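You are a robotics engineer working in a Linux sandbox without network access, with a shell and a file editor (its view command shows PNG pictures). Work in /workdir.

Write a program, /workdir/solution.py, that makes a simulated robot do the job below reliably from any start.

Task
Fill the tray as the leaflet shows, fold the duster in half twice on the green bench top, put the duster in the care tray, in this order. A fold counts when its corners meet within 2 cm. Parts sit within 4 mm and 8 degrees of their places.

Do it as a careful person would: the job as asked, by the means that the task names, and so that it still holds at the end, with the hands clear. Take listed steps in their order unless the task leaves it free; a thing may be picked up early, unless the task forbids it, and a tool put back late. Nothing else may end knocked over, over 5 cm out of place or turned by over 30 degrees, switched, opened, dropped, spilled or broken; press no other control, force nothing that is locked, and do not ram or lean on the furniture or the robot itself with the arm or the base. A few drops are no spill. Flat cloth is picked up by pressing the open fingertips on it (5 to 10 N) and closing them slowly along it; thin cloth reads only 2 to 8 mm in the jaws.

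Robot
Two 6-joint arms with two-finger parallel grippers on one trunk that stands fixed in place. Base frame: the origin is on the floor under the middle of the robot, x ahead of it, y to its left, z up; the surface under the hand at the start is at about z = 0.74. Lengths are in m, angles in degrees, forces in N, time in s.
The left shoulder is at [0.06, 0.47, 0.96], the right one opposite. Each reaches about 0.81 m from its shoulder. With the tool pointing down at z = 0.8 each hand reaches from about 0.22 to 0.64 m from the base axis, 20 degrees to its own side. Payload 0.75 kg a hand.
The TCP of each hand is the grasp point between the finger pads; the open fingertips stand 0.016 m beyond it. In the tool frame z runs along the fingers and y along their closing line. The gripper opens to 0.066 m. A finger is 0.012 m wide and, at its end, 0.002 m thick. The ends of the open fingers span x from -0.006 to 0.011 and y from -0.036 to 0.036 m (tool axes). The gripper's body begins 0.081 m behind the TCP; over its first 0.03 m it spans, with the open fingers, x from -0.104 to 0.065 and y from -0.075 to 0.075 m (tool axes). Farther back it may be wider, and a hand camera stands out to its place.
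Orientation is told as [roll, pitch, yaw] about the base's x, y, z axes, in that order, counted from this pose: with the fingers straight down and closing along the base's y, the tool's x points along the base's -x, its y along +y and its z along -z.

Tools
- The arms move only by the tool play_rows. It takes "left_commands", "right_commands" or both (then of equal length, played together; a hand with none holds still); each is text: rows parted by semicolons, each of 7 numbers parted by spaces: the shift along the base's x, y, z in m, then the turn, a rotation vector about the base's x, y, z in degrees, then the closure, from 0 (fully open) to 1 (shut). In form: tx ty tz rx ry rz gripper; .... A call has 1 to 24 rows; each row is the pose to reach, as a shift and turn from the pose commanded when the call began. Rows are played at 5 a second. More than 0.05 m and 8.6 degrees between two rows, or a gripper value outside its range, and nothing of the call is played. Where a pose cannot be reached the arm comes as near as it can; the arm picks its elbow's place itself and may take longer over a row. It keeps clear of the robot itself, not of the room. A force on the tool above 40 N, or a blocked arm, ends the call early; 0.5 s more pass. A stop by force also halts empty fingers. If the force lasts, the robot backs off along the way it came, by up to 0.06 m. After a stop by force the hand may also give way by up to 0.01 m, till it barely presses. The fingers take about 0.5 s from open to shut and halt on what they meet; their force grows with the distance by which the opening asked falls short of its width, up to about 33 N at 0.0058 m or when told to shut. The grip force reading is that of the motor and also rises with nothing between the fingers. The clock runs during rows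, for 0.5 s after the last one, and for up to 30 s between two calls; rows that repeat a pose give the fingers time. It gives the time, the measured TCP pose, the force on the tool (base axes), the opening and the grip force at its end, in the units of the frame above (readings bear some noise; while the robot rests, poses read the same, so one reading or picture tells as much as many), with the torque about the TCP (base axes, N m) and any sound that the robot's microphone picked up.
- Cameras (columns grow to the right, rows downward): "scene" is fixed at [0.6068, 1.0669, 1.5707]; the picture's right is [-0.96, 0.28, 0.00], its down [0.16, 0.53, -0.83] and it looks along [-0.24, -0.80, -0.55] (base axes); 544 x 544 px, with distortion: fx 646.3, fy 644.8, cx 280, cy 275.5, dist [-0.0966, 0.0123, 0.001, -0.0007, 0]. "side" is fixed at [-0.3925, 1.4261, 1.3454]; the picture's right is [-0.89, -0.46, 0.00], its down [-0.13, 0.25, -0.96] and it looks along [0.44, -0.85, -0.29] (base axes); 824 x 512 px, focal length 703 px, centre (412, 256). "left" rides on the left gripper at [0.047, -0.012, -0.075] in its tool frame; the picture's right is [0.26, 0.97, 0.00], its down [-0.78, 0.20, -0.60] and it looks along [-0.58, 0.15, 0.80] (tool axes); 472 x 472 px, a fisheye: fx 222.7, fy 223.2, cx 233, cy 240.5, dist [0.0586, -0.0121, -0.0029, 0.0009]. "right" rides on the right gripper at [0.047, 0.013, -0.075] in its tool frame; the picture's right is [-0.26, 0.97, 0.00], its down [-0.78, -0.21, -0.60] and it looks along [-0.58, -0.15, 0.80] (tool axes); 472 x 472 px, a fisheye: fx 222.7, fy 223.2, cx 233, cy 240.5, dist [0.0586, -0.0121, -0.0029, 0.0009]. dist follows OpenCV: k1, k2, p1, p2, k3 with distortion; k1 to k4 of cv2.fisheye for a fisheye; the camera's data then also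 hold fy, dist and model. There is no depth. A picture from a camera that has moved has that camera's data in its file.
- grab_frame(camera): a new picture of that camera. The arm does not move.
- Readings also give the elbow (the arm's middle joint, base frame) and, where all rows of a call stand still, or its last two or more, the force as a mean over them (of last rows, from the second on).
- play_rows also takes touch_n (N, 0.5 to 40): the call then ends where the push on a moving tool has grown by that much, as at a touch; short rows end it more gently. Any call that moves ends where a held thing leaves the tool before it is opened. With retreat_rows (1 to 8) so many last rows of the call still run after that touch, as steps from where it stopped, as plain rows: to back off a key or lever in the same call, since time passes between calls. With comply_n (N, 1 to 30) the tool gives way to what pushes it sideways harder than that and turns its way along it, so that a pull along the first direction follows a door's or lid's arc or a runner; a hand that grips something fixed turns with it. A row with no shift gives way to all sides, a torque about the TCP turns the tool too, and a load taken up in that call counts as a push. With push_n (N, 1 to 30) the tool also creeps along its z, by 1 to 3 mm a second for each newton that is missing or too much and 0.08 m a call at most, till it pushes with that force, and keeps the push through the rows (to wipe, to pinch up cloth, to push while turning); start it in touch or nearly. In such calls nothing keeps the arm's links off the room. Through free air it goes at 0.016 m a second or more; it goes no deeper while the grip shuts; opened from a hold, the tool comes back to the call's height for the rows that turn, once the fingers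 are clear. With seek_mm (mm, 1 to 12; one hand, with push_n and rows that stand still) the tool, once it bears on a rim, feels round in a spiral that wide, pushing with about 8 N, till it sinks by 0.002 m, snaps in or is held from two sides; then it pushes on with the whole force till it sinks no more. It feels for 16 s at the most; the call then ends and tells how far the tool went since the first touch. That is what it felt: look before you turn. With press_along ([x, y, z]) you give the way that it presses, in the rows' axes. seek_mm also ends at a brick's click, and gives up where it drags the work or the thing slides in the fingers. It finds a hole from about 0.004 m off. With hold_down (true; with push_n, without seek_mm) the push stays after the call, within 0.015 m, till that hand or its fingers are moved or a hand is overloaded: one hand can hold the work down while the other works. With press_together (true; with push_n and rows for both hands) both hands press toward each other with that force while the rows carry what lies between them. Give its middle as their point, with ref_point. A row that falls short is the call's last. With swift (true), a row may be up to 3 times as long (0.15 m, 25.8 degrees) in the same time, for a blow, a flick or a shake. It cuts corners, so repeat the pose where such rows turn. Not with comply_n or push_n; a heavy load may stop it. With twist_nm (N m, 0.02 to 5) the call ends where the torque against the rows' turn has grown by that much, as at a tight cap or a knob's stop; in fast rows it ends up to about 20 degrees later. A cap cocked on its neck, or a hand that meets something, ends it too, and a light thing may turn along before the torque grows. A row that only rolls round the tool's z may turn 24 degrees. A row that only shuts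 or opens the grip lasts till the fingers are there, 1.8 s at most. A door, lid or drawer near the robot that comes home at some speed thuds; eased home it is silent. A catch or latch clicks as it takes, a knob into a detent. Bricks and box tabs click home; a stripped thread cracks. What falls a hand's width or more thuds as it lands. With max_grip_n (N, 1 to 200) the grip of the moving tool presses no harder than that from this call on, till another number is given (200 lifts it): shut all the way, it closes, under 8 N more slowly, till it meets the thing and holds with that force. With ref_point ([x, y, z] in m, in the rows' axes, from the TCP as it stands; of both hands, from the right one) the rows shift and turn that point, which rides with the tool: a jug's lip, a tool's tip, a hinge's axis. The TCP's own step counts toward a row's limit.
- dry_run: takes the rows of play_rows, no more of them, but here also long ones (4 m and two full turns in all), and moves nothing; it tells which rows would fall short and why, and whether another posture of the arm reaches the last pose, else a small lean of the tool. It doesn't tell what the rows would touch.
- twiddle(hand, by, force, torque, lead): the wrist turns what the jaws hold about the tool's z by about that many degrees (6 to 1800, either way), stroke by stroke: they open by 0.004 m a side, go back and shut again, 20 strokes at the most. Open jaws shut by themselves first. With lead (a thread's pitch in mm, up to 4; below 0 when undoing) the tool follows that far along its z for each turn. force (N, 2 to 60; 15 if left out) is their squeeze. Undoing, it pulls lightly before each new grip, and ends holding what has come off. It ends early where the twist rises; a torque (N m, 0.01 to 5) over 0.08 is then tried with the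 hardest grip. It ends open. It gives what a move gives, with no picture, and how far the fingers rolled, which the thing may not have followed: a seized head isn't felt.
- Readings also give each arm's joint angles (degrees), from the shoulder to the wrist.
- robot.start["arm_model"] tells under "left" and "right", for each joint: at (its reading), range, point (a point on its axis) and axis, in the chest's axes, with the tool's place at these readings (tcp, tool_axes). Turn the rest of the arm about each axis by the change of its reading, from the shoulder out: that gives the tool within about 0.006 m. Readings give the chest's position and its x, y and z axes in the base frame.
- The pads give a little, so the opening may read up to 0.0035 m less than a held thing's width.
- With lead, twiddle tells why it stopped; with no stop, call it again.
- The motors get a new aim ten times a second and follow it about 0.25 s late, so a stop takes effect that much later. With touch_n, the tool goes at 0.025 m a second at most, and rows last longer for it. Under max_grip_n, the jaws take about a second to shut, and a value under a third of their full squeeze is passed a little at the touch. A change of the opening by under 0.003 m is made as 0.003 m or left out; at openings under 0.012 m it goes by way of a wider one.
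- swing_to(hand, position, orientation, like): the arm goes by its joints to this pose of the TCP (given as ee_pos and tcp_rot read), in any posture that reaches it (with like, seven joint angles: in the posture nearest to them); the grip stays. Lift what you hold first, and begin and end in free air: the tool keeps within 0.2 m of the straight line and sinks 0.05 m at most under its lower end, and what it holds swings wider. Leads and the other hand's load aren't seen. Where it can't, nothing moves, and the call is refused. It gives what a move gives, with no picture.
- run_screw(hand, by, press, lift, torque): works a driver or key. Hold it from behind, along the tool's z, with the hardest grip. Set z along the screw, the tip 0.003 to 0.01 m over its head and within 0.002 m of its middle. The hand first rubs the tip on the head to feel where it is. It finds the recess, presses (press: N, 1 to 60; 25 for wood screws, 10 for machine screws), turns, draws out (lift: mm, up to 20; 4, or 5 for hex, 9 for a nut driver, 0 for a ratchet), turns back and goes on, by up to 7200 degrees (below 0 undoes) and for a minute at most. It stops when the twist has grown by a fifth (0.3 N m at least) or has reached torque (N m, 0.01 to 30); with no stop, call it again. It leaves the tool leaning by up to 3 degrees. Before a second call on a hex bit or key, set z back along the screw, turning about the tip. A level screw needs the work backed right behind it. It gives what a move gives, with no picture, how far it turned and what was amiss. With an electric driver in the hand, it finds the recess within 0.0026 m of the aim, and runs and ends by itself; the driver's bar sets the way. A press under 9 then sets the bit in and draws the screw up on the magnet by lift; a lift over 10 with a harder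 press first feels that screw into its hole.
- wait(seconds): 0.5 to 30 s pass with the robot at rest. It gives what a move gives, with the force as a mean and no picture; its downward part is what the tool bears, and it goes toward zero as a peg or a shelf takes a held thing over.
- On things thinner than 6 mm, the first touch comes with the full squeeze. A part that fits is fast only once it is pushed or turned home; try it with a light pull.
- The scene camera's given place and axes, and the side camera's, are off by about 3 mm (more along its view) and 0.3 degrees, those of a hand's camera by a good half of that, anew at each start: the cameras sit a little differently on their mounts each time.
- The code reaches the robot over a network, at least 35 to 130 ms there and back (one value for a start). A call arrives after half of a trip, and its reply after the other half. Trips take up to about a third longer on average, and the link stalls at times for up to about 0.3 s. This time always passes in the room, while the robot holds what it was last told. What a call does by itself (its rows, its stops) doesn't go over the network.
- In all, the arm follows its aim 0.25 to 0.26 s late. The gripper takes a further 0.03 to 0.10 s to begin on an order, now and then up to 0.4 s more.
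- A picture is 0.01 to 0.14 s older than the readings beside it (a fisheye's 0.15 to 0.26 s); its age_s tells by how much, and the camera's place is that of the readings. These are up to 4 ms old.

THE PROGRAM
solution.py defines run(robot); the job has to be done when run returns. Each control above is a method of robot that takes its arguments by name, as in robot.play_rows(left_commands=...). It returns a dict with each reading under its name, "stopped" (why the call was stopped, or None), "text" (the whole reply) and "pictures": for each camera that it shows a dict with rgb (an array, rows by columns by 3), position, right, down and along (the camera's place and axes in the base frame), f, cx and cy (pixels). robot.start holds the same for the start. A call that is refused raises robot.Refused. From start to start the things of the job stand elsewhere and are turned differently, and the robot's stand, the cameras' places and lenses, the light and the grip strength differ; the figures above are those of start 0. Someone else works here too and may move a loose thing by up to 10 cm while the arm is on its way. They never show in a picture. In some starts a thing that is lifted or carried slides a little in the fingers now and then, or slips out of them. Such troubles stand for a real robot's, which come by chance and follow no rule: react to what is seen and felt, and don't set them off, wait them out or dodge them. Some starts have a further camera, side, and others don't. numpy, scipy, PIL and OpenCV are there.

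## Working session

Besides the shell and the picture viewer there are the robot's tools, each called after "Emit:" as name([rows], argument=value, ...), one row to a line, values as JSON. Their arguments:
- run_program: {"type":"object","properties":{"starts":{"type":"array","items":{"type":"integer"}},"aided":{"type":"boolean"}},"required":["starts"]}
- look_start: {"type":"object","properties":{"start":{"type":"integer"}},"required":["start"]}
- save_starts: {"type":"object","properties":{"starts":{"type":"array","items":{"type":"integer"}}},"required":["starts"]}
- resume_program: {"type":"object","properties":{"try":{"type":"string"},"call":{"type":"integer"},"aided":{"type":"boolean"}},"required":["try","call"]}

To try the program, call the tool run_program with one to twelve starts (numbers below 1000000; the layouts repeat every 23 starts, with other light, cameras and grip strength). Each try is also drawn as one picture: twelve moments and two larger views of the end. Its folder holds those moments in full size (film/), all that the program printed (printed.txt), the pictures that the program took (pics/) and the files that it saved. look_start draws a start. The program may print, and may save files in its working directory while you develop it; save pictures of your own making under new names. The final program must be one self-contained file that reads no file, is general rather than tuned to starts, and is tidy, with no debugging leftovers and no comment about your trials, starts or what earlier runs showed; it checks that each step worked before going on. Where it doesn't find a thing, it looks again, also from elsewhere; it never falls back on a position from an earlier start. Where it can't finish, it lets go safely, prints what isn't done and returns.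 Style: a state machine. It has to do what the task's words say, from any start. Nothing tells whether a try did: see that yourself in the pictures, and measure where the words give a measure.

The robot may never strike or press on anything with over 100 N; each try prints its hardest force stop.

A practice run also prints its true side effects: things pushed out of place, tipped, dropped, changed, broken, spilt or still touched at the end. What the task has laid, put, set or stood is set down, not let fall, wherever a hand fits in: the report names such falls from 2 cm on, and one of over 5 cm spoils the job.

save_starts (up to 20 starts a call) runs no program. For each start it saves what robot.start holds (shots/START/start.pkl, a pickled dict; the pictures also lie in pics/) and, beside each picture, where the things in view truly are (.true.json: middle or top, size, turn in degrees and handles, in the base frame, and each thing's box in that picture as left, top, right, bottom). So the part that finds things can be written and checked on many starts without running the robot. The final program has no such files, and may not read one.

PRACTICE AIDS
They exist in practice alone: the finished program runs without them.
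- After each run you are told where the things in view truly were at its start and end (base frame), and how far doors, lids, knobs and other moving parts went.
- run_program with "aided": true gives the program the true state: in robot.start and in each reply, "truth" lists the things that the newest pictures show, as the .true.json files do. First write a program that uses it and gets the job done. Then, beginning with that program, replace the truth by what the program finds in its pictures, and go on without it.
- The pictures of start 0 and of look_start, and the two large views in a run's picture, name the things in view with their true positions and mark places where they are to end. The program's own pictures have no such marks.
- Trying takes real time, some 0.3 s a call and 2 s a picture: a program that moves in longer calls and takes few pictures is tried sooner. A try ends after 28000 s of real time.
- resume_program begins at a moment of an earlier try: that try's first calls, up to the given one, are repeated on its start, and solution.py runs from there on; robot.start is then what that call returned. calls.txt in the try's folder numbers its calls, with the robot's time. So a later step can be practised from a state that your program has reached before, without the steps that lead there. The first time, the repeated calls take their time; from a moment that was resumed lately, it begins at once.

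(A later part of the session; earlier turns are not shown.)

```bash
cd /workdir; cat > dev/t61.py <<'E'
import json,glob,numpy as np,sys
np.set_printoptions(precision=0,suppress=True,linewidth=200)
def load(run='085'):
    rows=[]
    for d in sorted(glob.glob('/workdir/runs/%s_*'%run)):
        for l in open(d+'/trials.json'):
            T=json.loads(l); c0,c1,c2=(np.array(T[k])*1e3 for k in('pre','shut','lifted'))
            o=np.argsort(c0[:,0]); ax=c0[o[2:]].mean(0)-c0[o[:2]].mean(0); ax[2]=0; ax/=np.linalg.norm(ax); ay=np.cross([0,0,1],ax)
            if T['k']==0: order=np.r_[sorted(o[:2],key=lambda k:-c0[k,2]),sorted(o[2:],key=lambda k:-c0[k,2])]
            m=c0.mean(0); T['run']=d.split('/')[-1]
            T['x0'],T['x1'],T['x2']=(((c-m)@ax)[order] for c in(c0,c1,c2)); T['y0'],T['y2']=(((c-m)@ay)[order] for c in(c0,c2)); T['z0']=c0[order,2]-740
            T['t']=[(np.array(T[k][1])*1e3-m)@ax for k in('tips0','tips1','tips2')]; T['ty']=(np.array(T['tips0'][1])*1e3-m)@ay
            rows.append(T)
    return rows
if __name__=='__main__':
  for T in load(sys.argv[1]):
    print(T['run'][-2:],T['k'],'in %2.0f %2.0f'%tuple(np.array(T['insets'])*1e3),'p%2d s%.0f o%.0f %s'%(T['push'],T['speed']*1e3,T['open']*1e3,'F' if T['first'] else '-'),'%d/%d'%tuple(T['used']),'w %4.1f %4.1f'%tuple(np.array(T['w1'])*1e3),T['x0'],T['x1'],T['x2'],T['y0'],np.array(T['t']))
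E
python dev/t61.py 085 | sed 's/\.\([] ]\)/\1/g; s/  */ /g'; wc -l runs/085*/trials.json
```

```text
37 0 in 8 22 p12 s3 o66 - 22/36 w 1.9 3.5 [-147 -146 143 150] [-110 -113 114 120] [-113 -115 112 118] [ 2 -2 0 -0] [ 9 10 2]
37 1 in 14 11 p18 s8 o61 F 46/10 w 8.1 7.6 [-140 -141 137 144] [-103 -105 116 122] [-110 -112 112 119] [ 3 -3 0 -0] [ 9 12 1]
37 2 in 8 6 p12 s8 o61 - 46/10 w 1.9 2.4 [-141 -141 137 145] [-104 -108 115 120] [-112 -114 114 120] [ 4 -4 1 -1] [ 6 8 -0]
37 3 in 29 11 p12 s8 o66 F 40/20 w 5.7 7.0 [-140 -140 137 143] [-100 -103 102 106] [ -98 -113 98 101] [ 4 -4 0 -0] [ 4 7 -1]
37 4 in 22 11 p 7 s3 o66 - 22/36 w 2.7 2.4 [-128 -142 135 136] [ -99 -117 103 106] [-104 -122 96 101] [ 10 -10 1 -1] [ 1 4 -4]
37 0 in 14 16 p 7 s3 o66 - 22/36 w 8.6 2.4 [-144 -127 133 139] [-123 -96 109 114] [-128 -101 110 116] [-12 12 1 -1] [ 2 5 -3]
37 0 in 22 22 p12 s8 o66 F 22/36 w 4.6 8.6 [-150 -129 137 142] [-115 -88 99 105] [-127 -100 104 112] [-13 13 1 -1] [ 2 5 -5]
37 0 in 14 29 p 7 s8 o66 - 22/36 w 8.1 6.2 [-148 -130 136 142] [-124 -98 109 115] [-129 -104 108 115] [-14 14 1 -1] [ 3 6 -1]
37 0 in 29 11 p12 s8 o66 - 22/36 w 8.9 8.1 [-151 -129 136 144] [-123 -96 112 120] [-130 -103 111 120] [-16 16 1 -1] [ 2 5 -5]
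37 0 in 29 16 p12 s3 o61 F 40/20 w 3.0 5.1 [-152 -127 136 144] [-123 -96 112 119] [-129 -103 109 116] [-16 16 2 -2] [ 2 5 -5]
37 0 in 8 29 p18 s8 o61 - 46/10 w 8.4 8.4 [-152 -128 137 144] [-123 -96 117 128] [-127 -100 111 120] [-16 16 2 -2] [ 5 8 -3]
37 0 in 29 6 p 7 s8 o61 - 46/10 w 3.0 6.2 [-150 -131 136 145] [-121 -91 102 115] [-125 -95 98 112] [-14 14 2 -2] [ 1 1 -5]
38 0 in 8 16 p 7 s8 o66 - 40/20 w 3.0 8.4 [-146 -146 146 146] [-114 -115 113 114] [-118 -119 110 109] [-1 1 -5 5] [-1 -0 -6]
38 1 in 8 29 p 7 s8 o66 - 46/16 w 6.4 2.8 [-143 -143 143 142] [-111 -112 116 119] [-116 -119 112 116] [-1 1 -4 4] [-2 -1 -8]
38 2 in 29 16 p18 s8 o66 F 28/39 w 5.2 8.6 [-142 -144 141 145] [-101 -103 105 110] [-106 -110 103 108] [-1 1 -2 2] [ 3 4 -4]
38 3 in 29 22 p12 s3 o66 - 32/41 w 3.0 4.0 [-135 -143 136 141] [-100 -108 100 110] [-108 -117 103 110] [ 3 -3 -2 2] [ 0 2 -5]
38 4 in 8 11 p12 s8 o61 - 22/36 w 5.4 11.6 [-128 -136 131 134] [-106 -110 111 109] [-114 -119 108 109] [ 4 -4 -1 1] [-1 2 -6]
38 5 in 29 16 p12 s3 o66 F 44/25 w 2.8 5.6 [-130 -135 132 133] [-100 -100 103 104] [-110 -111 97 100] [ 3 -3 -3 3] [ 1 5 -7]
38 0 in 14 6 p12 s3 o66 - 40/20 w 3.2 3.6 [-132 -134 132 134] [-95 -97 106 116] [-103 -106 105 116] [ 1 -1 -3 3] [ 2 6 -6]
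38 1 in 14 11 p 7 s8 o66 - 46/13 w 3.0 3.6 [-133 -135 129 138] [-104 -102 109 120] [-107 -106 108 119] [ 1 -1 -2 2] [-2 2 -4]
38 2 in 29 6 p18 s8 o66 - 26/38 w 2.8 4.0 [-131 -132 128 135] [-91 -93 100 108] [-97 -99 102 110] [ 1 -1 -2 2] [ 0 1 -0]
38 3 in 8 29 p12 s3 o61 - 32/41 w 3.2 3.2 [-127 -133 128 132] [ -89 -108 109 119] [-100 -115 105 115] [ 5 -5 -3 3] [ 1 4 -5]
39 0 in 29 16 p 7 s3 o66 - 22/36 w 2.7 2.3 [-147 -146 148 145] [-116 -116 119 122] [-121 -120 111 115] [ 2 -2 -0 0] [ 8 11 0]
39 1 in 29 16 p12 s3 o61 - 24/37 w 2.7 2.7 [-144 -144 142 145] [-111 -112 117 120] [-118 -117 110 112] [ 1 -1 0 -0] [13 14 3]
39 2 in 22 29 p12 s3 o66 - 46/16 w 2.7 2.3 [-143 -143 142 144] [-104 -104 121 130] [-114 -113 117 126] [ 2 -2 -1 1] [11 19 12]
39 3 in 14 11 p12 s8 o66 - 22/36 w 2.7 2.3 [-144 -144 141 147] [-106 -107 119 120] [-115 -117 115 117] [ 2 -2 0 -0] [14 16 6]
39 4 in 8 16 p12 s3 o66 F 46/10 w 2.3 9.7 [-142 -144 142 145] [-109 -107 116 120] [-114 -114 118 122] [ 2 -2 0 -0] [12 12 0]
39 5 in 8 29 p18 s8 o66 - 24/37 w 5.9 2.7 [-143 -144 142 145] [-103 -104 126 129] [-114 -114 115 118] [ 2 -2 1 -1] [17 20 11]
40 0 in 22 22 p 7 s3 o66 F 46/10 w 3.2 3.5 [-148 -146 145 149] [-116 -115 113 122] [-118 -117 110 121] [-0 0 -0 0] [ 6 7 -1]
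40 1 in 14 22 p 7 s3 o66 - 22/36 w 3.2 2.9 [-146 -145 141 149] [-119 -117 111 118] [-120 -119 110 119] [-0 0 0 -0] [ 6 7 -0]
40 2 in 22 22 p18 s3 o66 F 26/38 w 8.0 3.5 [-146 -145 142 149] [-113 -114 117 126] [-119 -120 112 124] [-0 0 1 -1] [12 14 3]
40 3 in 14 22 p 7 s8 o66 - 24/37 w 2.9 2.6 [-143 -144 138 149] [-122 -115 101 117] [-127 -121 97 114] [-0 0 2 -2] [ 7 9 -0]
42 0 in 8 22 p12 s8 o66 - 46/10 w 8.8 3.9 [-141 -146 146 140] [-108 -113 132 130] [-119 -125 122 124] [-0 0 1 -1] [ -6 -3 -12]
42 1 in 8 6 p12 s3 o66 - 46/10 w 1.8 2.1 [-135 -140 137 139] [-101 -104 114 119] [-104 -107 113 118] [-1 1 4 -4] [-4 2 -4]
42 2 in 22 6 p18 s8 o66 - 22/36 w 7.0 4.4 [-136 -139 138 137] [-103 -106 113 112] [-117 -120 105 106] [-1 1 3 -3] [-2 1 -9]
42 3 in 29 22 p12 s3 o66 - 26/38 w 3.6 3.4 [-140 -143 142 141] [-111 -114 111 110] [-117 -121 108 108] [-1 1 2 -2] [ -6 -3 -10]
42 4 in 8 16 p18 s8 o61 - 46/10 w 8.3 2.6 [-140 -143 142 141] [-114 -117 133 135] [-118 -122 125 130] [-1 1 4 -4] [ -3 -0 -11]
42 5 in 8 22 p18 s8 o66 - 46/10 w 6.2 6.2 [-140 -142 138 144] [-113 -114 133 139] [-116 -117 124 135] [-2 2 4 -4] [ 0 2 -9]
43 0 in 22 22 p12 s8 o66 - 26/38 w 3.5 2.7 [-147 -144 146 145] [-112 -109 117 118] [-121 -117 111 114] [ 1 -1 2 -2] [ 2 3 -8]
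43 1 in 14 16 p18 s8 o61 - 46/10 w 8.6 2.7 [-143 -140 139 143] [-110 -105 123 127] [-123 -121 114 117] [ 1 -1 3 -3] [ 7 12 -2]
43 2 in 14 16 p12 s8 o66 - 46/10 w 2.4 4.9 [-143 -140 141 143] [-112 -108 121 123] [-119 -115 115 120] [ 0 -0 2 -2] [ 3 7 -7]
43 3 in 8 11 p18 s8 o61 F 22/36 w 8.6 8.4 [-146 -141 143 145] [-114 -118 128 131] [-123 -126 118 122] [-0 0 1 -1] [ 5 11 1]
43 4 in 14 11 p12 s3 o66 - 46/10 w 2.2 3.0 [-140 -144 141 143] [-110 -112 118 121] [-121 -122 112 118] [ 4 -4 0 -0] [ 1 4 -7]
43 5 in 14 16 p18 s3 o61 - 40/20 w 2.7 7.6 [-140 -142 140 142] [-110 -113 122 130] [-117 -121 117 128] [ 3 -3 1 -1] [ 6 10 -1]
43 0 in 29 29 p 7 s8 o66 - 32/41 w 2.4 2.4 [-139 -142 135 145] [-109 -110 119 124] [-116 -117 117 122] [ 4 -4 4 -4] [2 7 2]
43 1 in 8 6 p 7 s8 o61 - 22/36 w 2.2 2.7 [-142 -142 145 139] [-113 -120 123 134] [-117 -125 116 128] [ 4 -4 2 -2] [ 1 2 -4]
43 2 in 22 6 p18 s8 o66 F 40/20 w 2.4 8.6 [-131 -141 130 143] [ -94 -103 98 117] [ -97 -108 94 112] [ 7 -7 7 -7] [7 8 0]
43 3 in 22 11 p18 s3 o66 - 22/36 w 2.7 2.4 [-130 -140 128 141] [ -94 -101 109 125] [-100 -107 107 123] [ 8 -8 5 -5] [ 6 16 9]
43 4 in 14 16 p 7 s8 o66 F 44/22 w 2.7 2.7 [-129 -137 127 139] [-85 -95 98 111] [-86 -99 99 113] [ 7 -7 6 -6] [ 1 4 -4]
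43 5 in 22 16 p18 s8 o66 - 44/25 w 7.8 2.7 [-126 -136 125 137] [-86 -95 103 122] [ -93 -101 104 123] [ 9 -9 4 -4] [ 8 23 15]
44 0 in 22 6 p18 s8 o66 - 22/36 w 6.6 2.0 [-146 -143 143 146] [-90 -89 127 138] [-98 -97 120 131] [-0 0 1 -1] [ 2 16 1]
44 1 in 22 6 p18 s3 o66 - 22/36 w 3.0 2.6 [-138 -140 134 144] [-92 -92 124 134] [-100 -100 122 132] [ 0 -0 2 -2] [ 5 13 6]
44 2 in 14 22 p18 s3 o66 - 46/19 w 3.0 3.3 [-137 -137 131 143] [-95 -97 106 119] [-111 -112 99 113] [ 0 0 2 -2] [ 3 6 -3]
44 3 in 14 29 p18 s3 o66 F 42/21 w 3.0 2.6 [-137 -139 131 145] [-102 -103 107 120] [-110 -112 102 114] [ 0 -0 3 -3] [ 6 8 -0]
44 4 in 22 22 p 7 s3 o66 F 44/22 w 3.0 2.3 [-138 -140 133 146] [-96 -97 114 126] [-105 -107 107 119] [-0 0 4 -4] [5 9 2]
44 5 in 29 6 p18 s3 o66 - 26/38 w 6.3 7.9 [-140 -141 134 147] [-99 -98 111 125] [-109 -108 104 116] [ 0 -0 3 -3] [ 6 7 -0]
44 0 in 29 11 p 7 s8 o61 - 46/16 w 2.6 3.0 [-138 -138 145 132] [-101 -100 129 109] [-105 -105 128 107] [ 0 0 -3 3] [1 6 1]
44 1 in 22 22 p 7 s3 o66 F 26/38 w 8.6 2.6 [-137 -136 144 129] [-102 -101 121 108] [-111 -110 115 103] [-1 1 -3 3] [3 5 1]
44 2 in 14 22 p12 s8 o61 - 24/37 w 8.6 2.3 [-137 -136 143 130] [-103 -102 125 112] [-109 -108 121 108] [-1 1 -2 2] [ 2 10 6]
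44 3 in 14 29 p12 s3 o61 F 44/22 w 6.6 3.3 [-131 -130 138 124] [-94 -90 115 101] [-102 -98 109 96] [-1 1 -2 2] [ 0 2 -5]
45 0 in 29 16 p18 s3 o66 - 46/10 w 2.7 2.9 [-150 -144 146 148] [-95 -92 132 133] [-105 -102 126 127] [-0 0 0 -0] [ 2 11 3]
45 1 in 22 16 p12 s3 o66 - 46/16 w 3.6 2.7 [-138 -135 138 135] [-94 -96 125 123] [-102 -103 119 119] [ 1 -1 -2 2] [ 1 10 1]
45 2 in 14 16 p12 s3 o66 - 40/20 w 2.1 3.4 [-142 -142 143 141] [-102 -107 114 112] [-111 -116 113 112] [ 3 -3 -1 1] [-1 0 -8]
45 3 in 8 22 p18 s3 o66 - 46/10 w 3.2 2.3 [-141 -145 144 142] [ -98 -104 133 132] [-108 -113 126 125] [ 4 -4 -2 2] [ 0 13 3]
45 4 in 14 29 p18 s3 o66 F 44/28 w 4.0 7.3 [-135 -139 138 136] [-88 -95 116 115] [ -96 -104 110 110] [ 4 -4 -2 2] [ 1 3 -6]
45 5 in 14 6 p 7 s8 o66 F 42/21 w 2.3 2.3 [-136 -142 139 139] [ -92 -104 112 111] [-105 -115 110 110] [ 4 -4 -1 1] [-5 -4 -9]
46 0 in 22 29 p 7 s8 o66 - 26/38 w 3.2 2.3 [-144 -146 147 143] [-113 -116 119 117] [-116 -120 113 111] [-1 1 2 -2] [ 1 5 -4]
46 1 in 8 29 p18 s8 o66 - 40/20 w 2.1 6.9 [-144 -147 147 144] [-104 -108 121 119] [-109 -114 115 114] [-1 1 2 -2] [ 6 7 -3]
46 2 in 8 16 p12 s3 o66 - 46/10 w 1.9 2.5 [-141 -146 145 143] [-102 -107 121 121] [-108 -114 119 118] [ 0 -0 2 -2] [ 4 11 3]
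46 3 in 22 22 p18 s8 o66 - 44/22 w 6.7 4.0 [-140 -145 143 142] [-102 -107 123 121] [-106 -102 117 116] [ 1 -1 1 -1] [ 6 8 -0]
47 0 in 8 22 p12 s3 o66 F 22/36 w 2.0 3.5 [-147 -146 144 149] [-110 -110 119 134] [-122 -122 108 123] [ 0 -0 2 -2] [ 8 12 2]
47 1 in 8 29 p12 s8 o61 - 22/36 w 7.0 2.6 [-137 -143 132 148] [-107 -111 111 123] [-119 -122 110 122] [ 2 -2 3 -3] [11 13 5]
47 2 in 8 16 p12 s8 o66 - 46/10 w 1.7 2.3 [-145 -140 136 148] [-107 -105 108 120] [-118 -117 113 126] [ 0 -0 2 -2] [ 8 10 0]
47 3 in 29 16 p18 s3 o66 - 40/20 w 2.6 4.6 [-140 -138 133 146] [-89 -94 104 112] [ -96 -102 101 111] [ 1 -1 2 -2] [12 14 6]
47 4 in 14 11 p12 s3 o66 F 46/10 w 2.3 7.8 [-135 -137 130 142] [ -95 -105 104 111] [-111 -120 99 108] [ 3 -3 2 -2] [ 8 10 1]
47 5 in 8 22 p 7 s8 o66 F 40/20 w 8.7 8.7 [-136 -134 131 140] [-104 -101 101 115] [-113 -110 101 115] [ 3 -3 3 -3] [6 7 1]
47 0 in 14 22 p18 s3 o61 - 46/10 w 2.3 2.3 [-138 -134 129 143] [-86 -86 104 122] [-93 -91 101 119] [ 1 -1 3 -3] [12 23 16]
47 1 in 29 22 p12 s3 o66 - 44/25 w 7.5 2.3 [-135 -131 125 142] [-103 -96 98 116] [-113 -106 98 115] [ 2 -2 2 -2] [10 12 4]
47 2 in 14 16 p12 s3 o61 - 46/10 w 2.3 2.3 [-142 -135 130 146] [-102 -106 102 126] [-113 -118 94 122] [ 1 -1 3 -3] [11 12 3]
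47 3 in 8 22 p12 s8 o66 - 40/20 w 3.2 2.6 [-137 -130 122 145] [-121 -116 113 135] [-131 -126 102 125] [ 1 -1 4 -4] [13 14 4]
47 4 in 22 29 p 7 s3 o66 - 28/39 w 8.4 2.3 [-136 -132 124 145] [-107 -102 103 123] [-116 -111 99 119] [ 1 -1 5 -5] [10 12 4]
47 5 in 8 11 p18 s8 o66 - 22/36 w 6.7 7.8 [-141 -135 128 148] [-106 -105 102 122] [-112 -109 95 114] [ 0 -0 4 -4] [15 18 10]
     0 runs/085_start36/trials.json
    12 runs/085_start37/trials.json
    10 runs/085_start38/trials.json
     6 runs/085_start39/trials.json
     4 runs/085_start40/trials.json
     0 runs/085_start41/trials.json
     6 runs/085_start42/trials.json
    12 runs/085_start43/trials.json
    10 runs/085_start44/trials.json
     6 runs/085_start45/trials.json
     4 runs/085_start46/trials.json
    12 runs/085_start47/trials.json
    82 total
```

```bash
cd /workdir; cat dev/sm.py; python dev/sm.py 085
```

```text
"""sm.py run: one compact line a start"""
import sys,glob,re
for d in sorted(glob.glob('/workdir/runs/%s_*'%sys.argv[1]),key=lambda d:int(d.split('start')[1])):
    out=[]; prev=None; cloth=False
    for l in open(d+'/log.txt'):
        w=l.split()
        if len(w)<3: continue
        if w[2]=='SPREAD' and not cloth: cloth=True; out=['t'+w[1]]
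        if w[2]=='look': out.append('[%s %s s%s f%s%s]'%(w[0],w[4][1:] if w[4][0]=='0' else w[4],w[6],w[8],(' '+l.split('GAPS')[1].strip()) if prev in('REVIEW',) else ''))
        elif w[2]=='SETBACK': out.append('!'+' '.join(w[3:9]))
        elif w[2]=='CRASH': out.append('CRASH')
        elif w[2]=='gape': out.append('g'+w[3])
        elif w[2]=='pinch' and prev in('FOLD','PEEL'): out.append('w'+'/'.join(w[i+1] for i in range(len(w)) if w[i] in('left','right')))
        elif w[2]=='choose_pair': out.append(w[5][0]+('' if w[4]=='320' else '='))
        elif w[2]=='confirm': out.append(' '.join(w[3:]))
        elif w[2]=='END': out.append('END t'+w[1])
        elif w[2].isupper() and len(w)==3:
            prev=w[2]
            if w[2] not in('SPREAD','REVIEW','SURVEY','HANG'): out.append(w[2]+('@'+w[1] if w[2] in('FOLD','PEEL') else ''))
    if cloth: print(d.split('_')[1],' '.join(out))
start36 t98 [61 .28 s21 f197] DRAG [86 .38 s31 f120] f [113 .41 s17 f177] b [142 .88 s23 f25] f= [167 .87 s12 f51] b= [194 .94 s23 f31] f= [222 .92 s7 f57] b= [250 .91 s23 f42] DRAG [266 .27 s17 f197] f [297 .83 s26 f53] b= [328 .88 s23 f48] f= [359 .94 s14 f17] SMOOTH [370 .92 s12 f21] b= [402 .95 s18 f25] SMOOTH [412 .99 s19 f11] SMOOTH [423 .98 s17 f14] f= [451 .91 s10 f26] SMOOTH [462 .90 s9 f27] b= [489 .93 s14 f32] DRAG [508 .39 s15 f159] f [535 .46 s10 f117] b= END t996
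start37 t96 [61 .20 s19 f203] DRAG !the fingers missed the duster RECOVER [75 .21 s25 f200] DRAG [95 .33 s21 f217] b [124 .49 s22 f152] f [154 1.00 s12 f11] SMOOTH [164 1.02 s12 f11] b= [194 1.02 s10 f15] END t357 FOLD@357 w2.2/2.2 END t413 [222 .52 s9 f14 21:2 30:7] SLIDE [238 .52 s7 f14 21:3 30:7] END t444 [356 .51 s18 f13 21:30 30:6] END t649 [379 .52 s21 f15 21:34 30:6] END t694 [410 .51 s20 f13 21:33 30:7] END t747 [435 .51 s23 f20 21:39 30:8] END t788 [457 .52 s24 f21 21:40 30:9] END t829 [486 .52 s24 f20 21:40 30:8] END t874 [509 .51 s20 f19 21:34 30:11] END t918 [531 .52 s19 f10 21:37 30:15] FOLD@956 w3.0/2.7 [559 .29 s21 f28 10:38 20:5 21:42 30:7 31:32 32:10] g57.4 END t1016 FORCED STOW CONFIRM g50.6 UNPACK GAPS 10:41 20:2 21:41 30:9 31:37 32:9 UNPACK !the fingers missed the duster RECOVER END t1087
start38 t97 [58 .29 s1000 f262] DRAG [82 .32 s35 f145] DRAG [101 .32 s19 f139] f [133 .41 s28 f200] f [163 .33 s51 f156] b [196 .50 s15 f276] f= [224 .99 s10 f10] SMOOTH [235 .99 s7 f13] SMOOTH [244 1.02 s5 f7] SMOOTH [254 1.04 s4 f9] END t452 FOLD@452 w2.2/2.2 END t491 [283 .48 s3 f12 10:9 32:15] SLIDE [298 .48 s3 f11 10:10 32:15] END t522 [441 .45 s12 f13 10:6 32:20] END t788 [530 .44 s11 f14 10:8 32:26] FOLD@957 w7.2/3.2 [565 .25 s14 f26 10:24 20:19 21:19 30:15 31:38 32:31] g52.1 END t1058 FORCED STOW CONFIRM g58.0 UNPACK GAPS 10:28 20:29 21:32 30:18 31:45 32:36 UNPACK END t1138
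start39 t143 [74 .23 s24 f155] DRAG [96 .30 s25 f230] f [126 .50 s31 f142] DRAG [145 .42 s34 f176] DRAG [169 .33 s17 f193] DRAG [188 .33 s17 f157] f [221 .88 s23 f48] b= [253 1.04 s8 f13] END t485 FOLD@485 w2.0/2.3 END t526 [281 .51 s5 f11 21:3 30:4] SLIDE [295 .51 s5 f16 21:4 30:3] END t556 [452 .46 s23 f23 21:6 30:2] PEEL@863 w1.6 [479 .38 s29 f114] f !the fingers missed the duster RECOVER [500 .38 s37 f145] b END t1011
start40 t113 [65 .27 s34 f166] DRAG [84 .25 s16 f216] DRAG !the fingers missed the duster RECOVER [107 .30 s16 f206] DRAG [134 .37 s29 f151] DRAG [156 .42 s37 f170] f [186 .56 s34 f122] b [222 .90 s24 f24] f= [249 .94 s16 f20] SMOOTH [260 .93 s16 f16] b= [295 1.02 s8 f13] SMOOTH [306 1.01 s8 f13] f= [332 .95 s13 f34] b= [367 1.04 s5 f13] END t678 FOLD@678 w2.2/1.9 END t730 [397 .53 s4 f11 21:4 30:5] SLIDE [411 .51 s9 f15 21:3 30:5] END t760 [520 .49 s13 f16 21:12 30:7] SLIDE [534 .50 s11 f15 21:10 30:7] FOLD@998 w2.6/2.6 [567 .28 s13 f20 10:9 20:25 21:28 30:20 31:15 32:43] g55.8 END t1073 FORCED STOW CONFIRM g39.2 UNPACK GAPS 10:12 20:23 21:28 30:16 31:11 32:37 UNPACK END t1160
start41 t95 [61 .21 s19 f202] DRAG [88 .40 s16 f205] f [120 .49 s18 f221] b [149 .48 s14 f224] b !stopped in row 9 (left hand): RECOVER [178 .34 s42 f196] b !left hand out of reach, approached RECOVER [207 .90 s29 f30] b= !left hand out of reach, approached RECOVER [215 .90 s29 f30] f= [242 .84 s5 f93] b= [273 .98 s17 f33] SMOOTH [284 .93 s8 f40] f= [308 .88 s7 f80] b= [338 1.00 s18 f20] DRAG [359 .26 s13 f223] f [388 .63 s25 f150] b= [419 .81 s7 f104] f= !stopped in row 3 (right hand): RECOVER [447 .35 s18 f159] f [477 .55 s18 f180] b !the fingers missed the duster RECOVER [494 .54 s21 f232] DRAG [512 .36 s17 f145] f END t964
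start42 t114 [69 .20 s19 f199] DRAG [94 .36 s19 f146] f [119 .56 s17 f117] b= [150 .71 s28 f76] f= [178 .87 s10 f31] b= [206 .89 s16 f29] f= [232 .94 s15 f25] SMOOTH [243 .94 s17 f21] b= [273 .93 s20 f24] DRAG !the fingers missed the duster RECOVER [288 .95 s16 f17] SMOOTH [301 1.02 s8 f9] SMOOTH [311 1.03 s8 f12] END t566 FOLD@566 w1.8/2.1 END t642 [346 .52 s7 f12 10:8 32:4] SLIDE [360 .51 s8 f12 10:8 32:5] END t672 [516 .50 s9 f10 10:16 32:6] FOLD@955 w2.1/2.1 [549 .32 s22 f51 20:75 21:27 30:12 31:95 32:68] g86.5 END t1018 FORCED STOW CONFIRM UNPACK GAPS 10:96 20:75 21:28 30:26 31:77 32:53 UNPACK END t1105
start43 t92 [58 .21 s20 f202] DRAG [80 .28 s18 f145] f [114 .58 s20 f137] b [142 1.02 s12 f8] SMOOTH [151 1.05 s10 f11] SMOOTH [162 1.04 s8 f10] END t280 FOLD@280 w1.9/2.2 END t363 [191 .49 s8 f9 10:4 32:5] SLIDE [205 .49 s8 f11 10:4 32:5] END t392 [344 .47 s15 f17 10:13 32:9] END t670 [503 .42 s28 f31 10:18 32:26] END t989
start44 t99 [61 .26 s22 f203] DRAG [87 .43 s12 f160] f [116 .58 s21 f114] b= [149 .91 s15 f28] SMOOTH [163 .98 s16 f10] SMOOTH [177 .98 s15 f16] f= [200 1.02 s10 f17] SMOOTH [210 1.04 s9 f14] END t349 FOLD@349 w2.0/2.0 END t405 [238 .53 s5 f13 21:3 30:4] SLIDE [254 .52 s6 f13 21:3 30:3] END t438 [410 .49 s8 f10 21:16 30:1] END t760 [521 .49 s12 f5 21:16 30:2] FOLD@966 w3.0/2.6 [549 .26 s8 f10 10:19 20:12 21:27 30:23 31:38 32:15] g37.6 END t1023 FORCED STOW CONFIRM g49.2 UNPACK GAPS 10:38 20:10 21:27 30:6 31:41 32:14 UNPACK END t1096
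start45 t102 [61 .20 s26 f186] DRAG [88 .44 s20 f107] f [119 .71 s17 f82] b= [145 1.02 s5 f14] SMOOTH [154 1.04 s5 f12] END t286 FOLD@286 w2.1/2.1 END t336 [184 .51 s7 f13 10:4 32:6] SLIDE [201 .51 s5 f15 10:4 32:6] END t369 [349 .43 s17 f28 10:6 32:11] PEEL@669 w1.7 [368 .24 s16 f195] f [396 .40 s23 f226] b= [424 .48 s21 f147] f [454 .66 s22 f195] b= [486 .88 s21 f34] f= END t996
start46 t116 [66 .27 s22 f158] DRAG [87 .36 s28 f211] f [112 .45 s26 f205] b !left hand out of reach, approached RECOVER [148 .48 s19 f100] DRAG [176 .28 s17 f167] DRAG [198 .30 s28 f128] f [228 .90 s11 f40] b= [259 .98 s9 f14] SMOOTH [269 1.00 s8 f10] SMOOTH [280 .99 s8 f8] f= [304 .93 s10 f46] b= [338 1.01 s7 f13] SMOOTH [349 1.02 s7 f11] SMOOTH [360 1.01 s5 f6] f= [384 .97 s14 f15] SMOOTH [393 .99 s13 f19] END t708 FOLD@708 w1.9/1.9 END t745 [418 .51 s7 f10 10:11 32:6] SLIDE [438 .51 s6 f14 10:10 32:6] END t783 [533 .48 s7 f5 10:11 32:5] FOLD@985 w2.1/2.3 [564 .27 s18 f24 10:22 20:27 21:48 30:20 31:41 32:10] g58.2 END t1055 FORCED STOW CONFIRM UNPACK GAPS 10:16 20:39 21:53 30:34 31:48 32:11 UNPACK END t1137
start47 t99 [58 .26 s29 f193] DRAG [77 .31 s14 f151] f [109 .48 s17 f180] b [135 .80 s29 f53] f= [159 .82 s9 f70] b= [188 1.00 s11 f16] SMOOTH [197 1.03 s8 f13] END t373 FOLD@373 w2.0/2.0 END t412 [223 .53 s5 f11 21:5 30:12] SLIDE [239 .53 s6 f16 21:5 30:14] END t445 [394 .49 s6 f12 21:6 30:19] END t726 [527 .45 s16 f15 21:8 30:20] FOLD@981 w2.3/2.3 [563 .26 s10 f17 10:21 20:17 21:7 30:36 31:47 32:47] g50.7 END t1105 FORCED STOW CONFIRM g51.8 UNPACK GAPS 10:21 20:18 21:5 30:40 31:53 32:51 UNPACK END t1192
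```

```bash
cd /workdir/dev; cat t43.py; H=0.19 python t43.py 085s36:141 085s36:166 085s36:193 085s36:221 085s36:249 085s36:296 085s36:327 085s36:358 085s36:369 085s36:401 085s36:411 085s36:422 085s36:450 085s36:461 085s36:488
```

```text
"""top views of flat states with true corners: t43.py run:call ..."""
from t42 import *
import os
from base import mont,wr
def top(pics,mid,half=0.2,S=500):
    g=np.stack(np.meshgrid(np.linspace(half,-half,S)+mid[1],np.linspace(half,-half,S)+mid[0]),-1)[...,::-1]; g=np.dstack([g,np.full((S,S),0.742)])
    sums=0; W=1e-9
    for p in pics:
        px=p.pixels(g); w=sample(p.open,px)*(0.3/np.linalg.norm(g-p.pos,axis=2))**16; sums=sums+w[...,None]*sample(p.rgb,px); W=W+w
    im=np.uint8(sums/W[...,None]); f=lambda q:(int((half-(q[1]-mid[1]))/2/half*S),int((half-(q[0]-mid[0]))/2/half*S)); return im,f
if __name__=='__main__':
  ims=[]
  for a in sys.argv[1:]:
    run,n=a.split(':'); r,s=run.split('s'); st,L=calls(f'{r}_start{s}'); arms={h:Arm(h,st) for h in('left','right')}
    for h,(e,c) in pickle.load(open(f'/workdir/runs/{r}_start{s}/cal.pkl','rb')).items(): arms[h].errors,arms[h].camera_shift=e,c
    pics=[]
    for i,(name,k,rep) in enumerate(L[:int(n)+1]):
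        if 'left_ee_pos' in rep:
            for x in arms.values(): x.read(rep)
        if i+1>=int(n): pics.append(Picture(rep['pictures'][k['camera']],arms[k['camera']])); c=np.array([t for t in rep['truth'] if t['name']=='duster'][0]['own_corners'])
    H=float(os.environ.get("H",0.2)); im,f=top(pics,c.mean(0) if H>0.15 else Outline(pics).middle,H); im=np.uint8(np.clip((im.astype(float)-100)*1.7,0,255))
    for j,q in enumerate(c): cv2.circle(im,f(q),3,(255,0,0),1); cv2.putText(im,str(j),f(q),0,0.5,(0,0,255),1)
    cv2.putText(im,a,(3,14),0,0.5,(255,0,255),2); ims.append(im)
  wr(mont([cv2.resize(i,(375,375),interpolation=cv2.INTER_AREA) for i in ims],4))
```

View /workdir/dev/a.png

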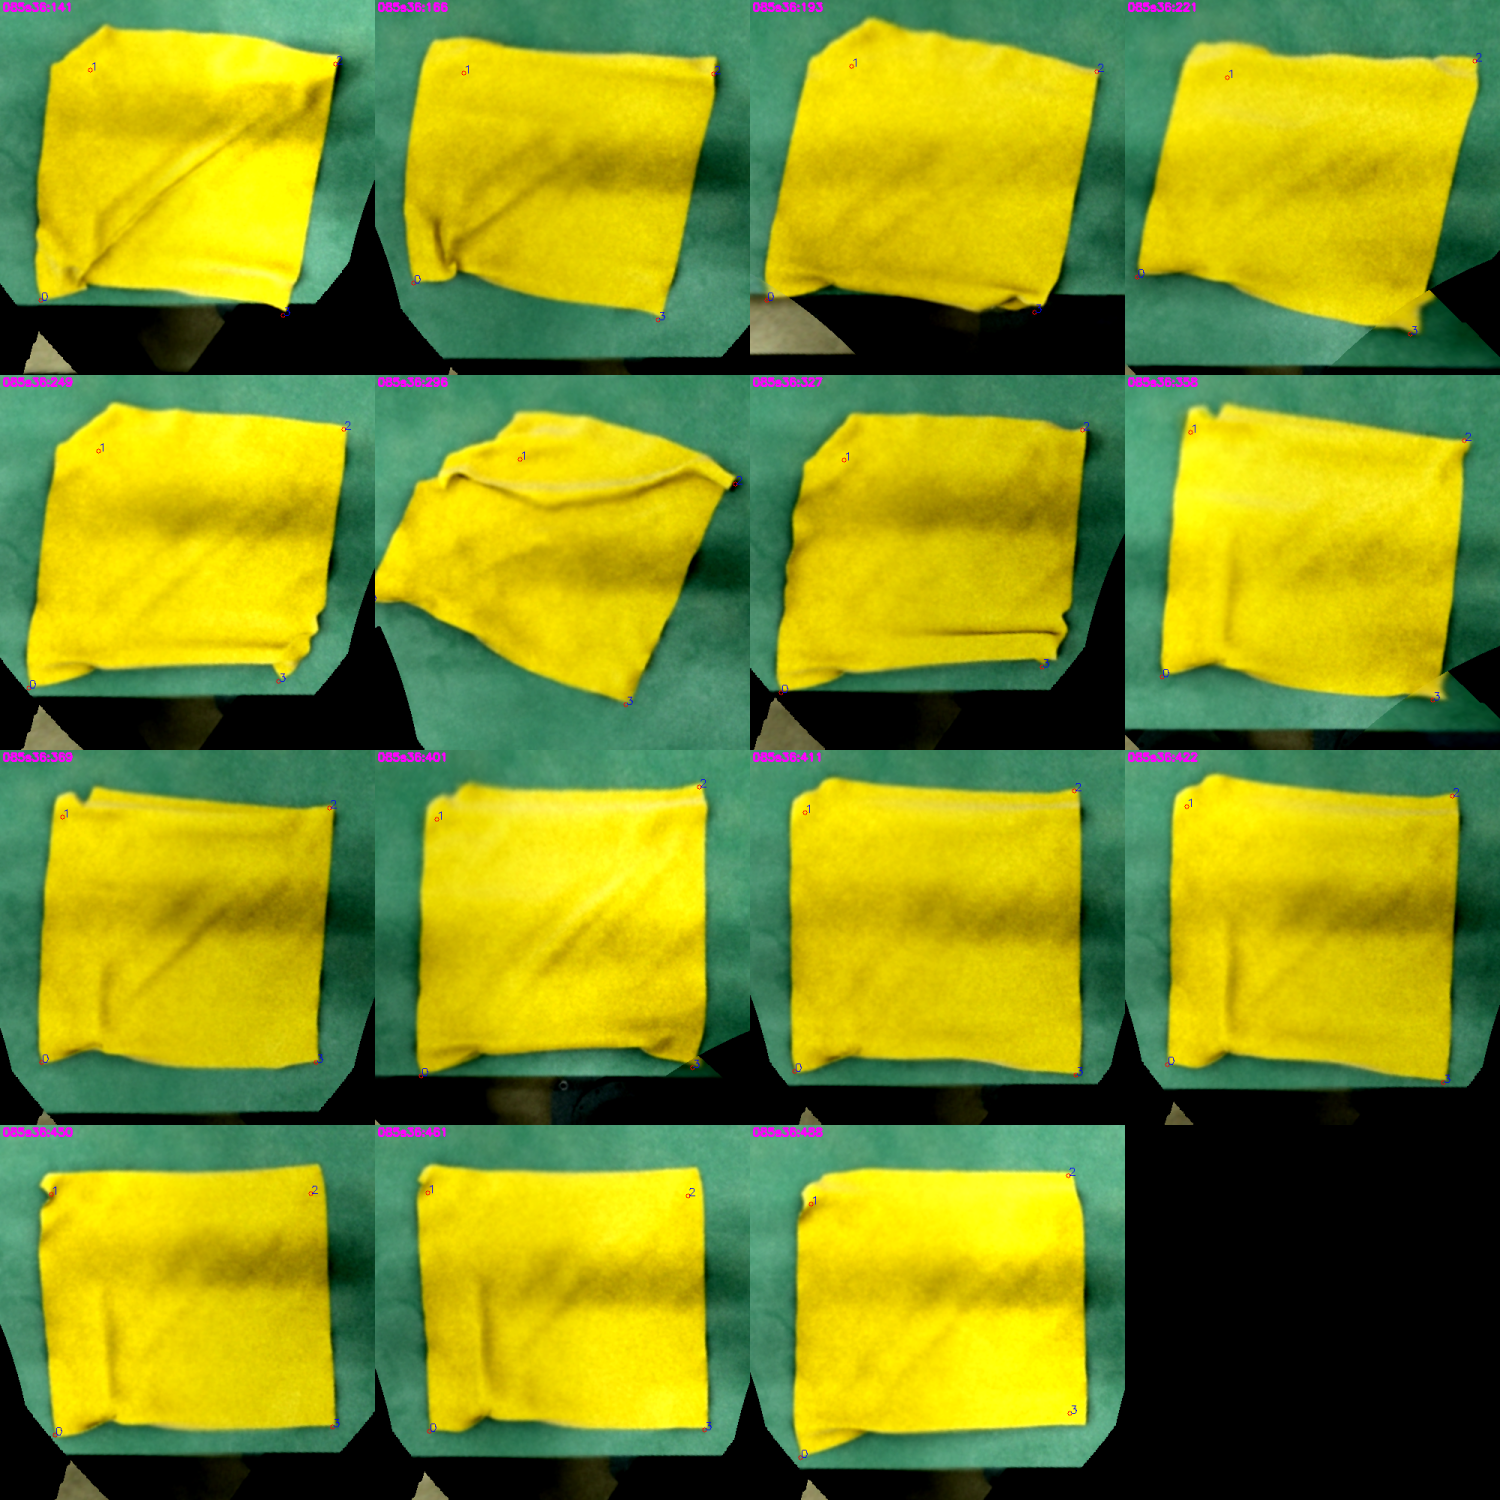

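```bash
cd /workdir; grep -E "TRUE|press|stroke| pinch |stretch|^[0-9]+ [0-9]+ (DRAG|HANG)" runs/085_start36/log.txt | cut -c1-170 | head -32; cd dev; H=0.2 python t43.py 085s41:206 085s41:241 085s41:272 085s41:283 085s41:307 085s41:337 085s41:418 085s42:177 085s42:205 085s42:231 085s42:242 085s42:272 085s46:227 085s46:258 085s46:303 085s46:383
```

```text
61 104   TRUE look ('(552 359 742) (550 266 741) (660 135 741) (498 244 741)', 0.27, 0.786)
61 104 DRAG
63 111    press [569. 331.]16/0
74 128    stroke 1.9
76 129   TRUE pinched ('(541 351 758) (538 266 741) (660 134 741) (492 240 741)', 0.27, 0.783)
76 129    pinch left 1.7 [564. 333. 756.] GAPS 10:87 31:53
86 148   TRUE look ('(388 196 741) (372 -32 764) (322 -73 741) (345 83 741)', 0.37, 0.782)
86 148 HANG
87 152    press [356. 195.]-41/0 [366. -67.]-33/0
96 168    stroke 2.1 1.7
98 169   TRUE pinched ('(370 183 767) (408 -25 755) (335 -86 741) (344 99 741)', 0.37, 0.792)
98 169    pinch left 2.1 [352. 197. 763.] right 1.7 [364. -70. 756.] GAPS 21:96 30:92
105 180   TRUE hanging ('(310 137 1058) (310 13 874) (305 -168 1016) (263 -9 911)', 0.19, 1.083)
105 180    stretch span 290 of 320 pull 2.1 widths 1.9 1.7 GAPS 31:64
113 196   TRUE look ('(551 192 741) (442 29 743) (504 -174 741) (378 24 741)', 0.38, 0.769)
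113 196 HANG
114 198    press [533. 167.]-64/0 [409.  34.]-239/28
124 223    stroke 4.7 1.9
126 224   TRUE pinched ('(527 185 741) (442 28 743) (515 -170 741) (392 31 741)', 0.36, 0.77)
126 224    pinch left 2.3 [525. 167. 752.] right 1.9 [408.  32. 749.] GAPS 31:50
133 236   TRUE hanging ('(410 98 1027) (424 113 836) (402 -130 807) (407 -87 1029)', 0.12, 1.058)
133 236    stretch span 181 of 320 pull -4.5 widths 2.3 1.9 GAPS 
142 253   TRUE look ('(235 134 742) (469 84 743) (475 -164 741) (220 -111 741)', 0.83, 0.761)
142 253 HANG
143 255    press [447. 106.]-73/0 [ 456. -152.]82/0
153 280    stroke 2.1 6.8
155 281   TRUE pinched ('(239 130 741) (450 83 743) (449 -157 741) (226 -118 741)', 0.78, 0.765)
155 281    pinch left 2.1 [444. 109. 752.] right 1.7 [ 453. -155.  752.] GAPS 
158 286   TRUE hanging ('(283 146 876) (315 111 1041) (319 -143 1051) (331 -96 844)', 0.11, 1.089)
158 286    stretch span 270 of 268 pull 6.3 widths 1.9 1.7 GAPS 
167 302   TRUE look ('(307 174 743) (520 123 745) (519 -130 741) (270 -74 741)', 0.8, 0.756)
167 302 HANG
```

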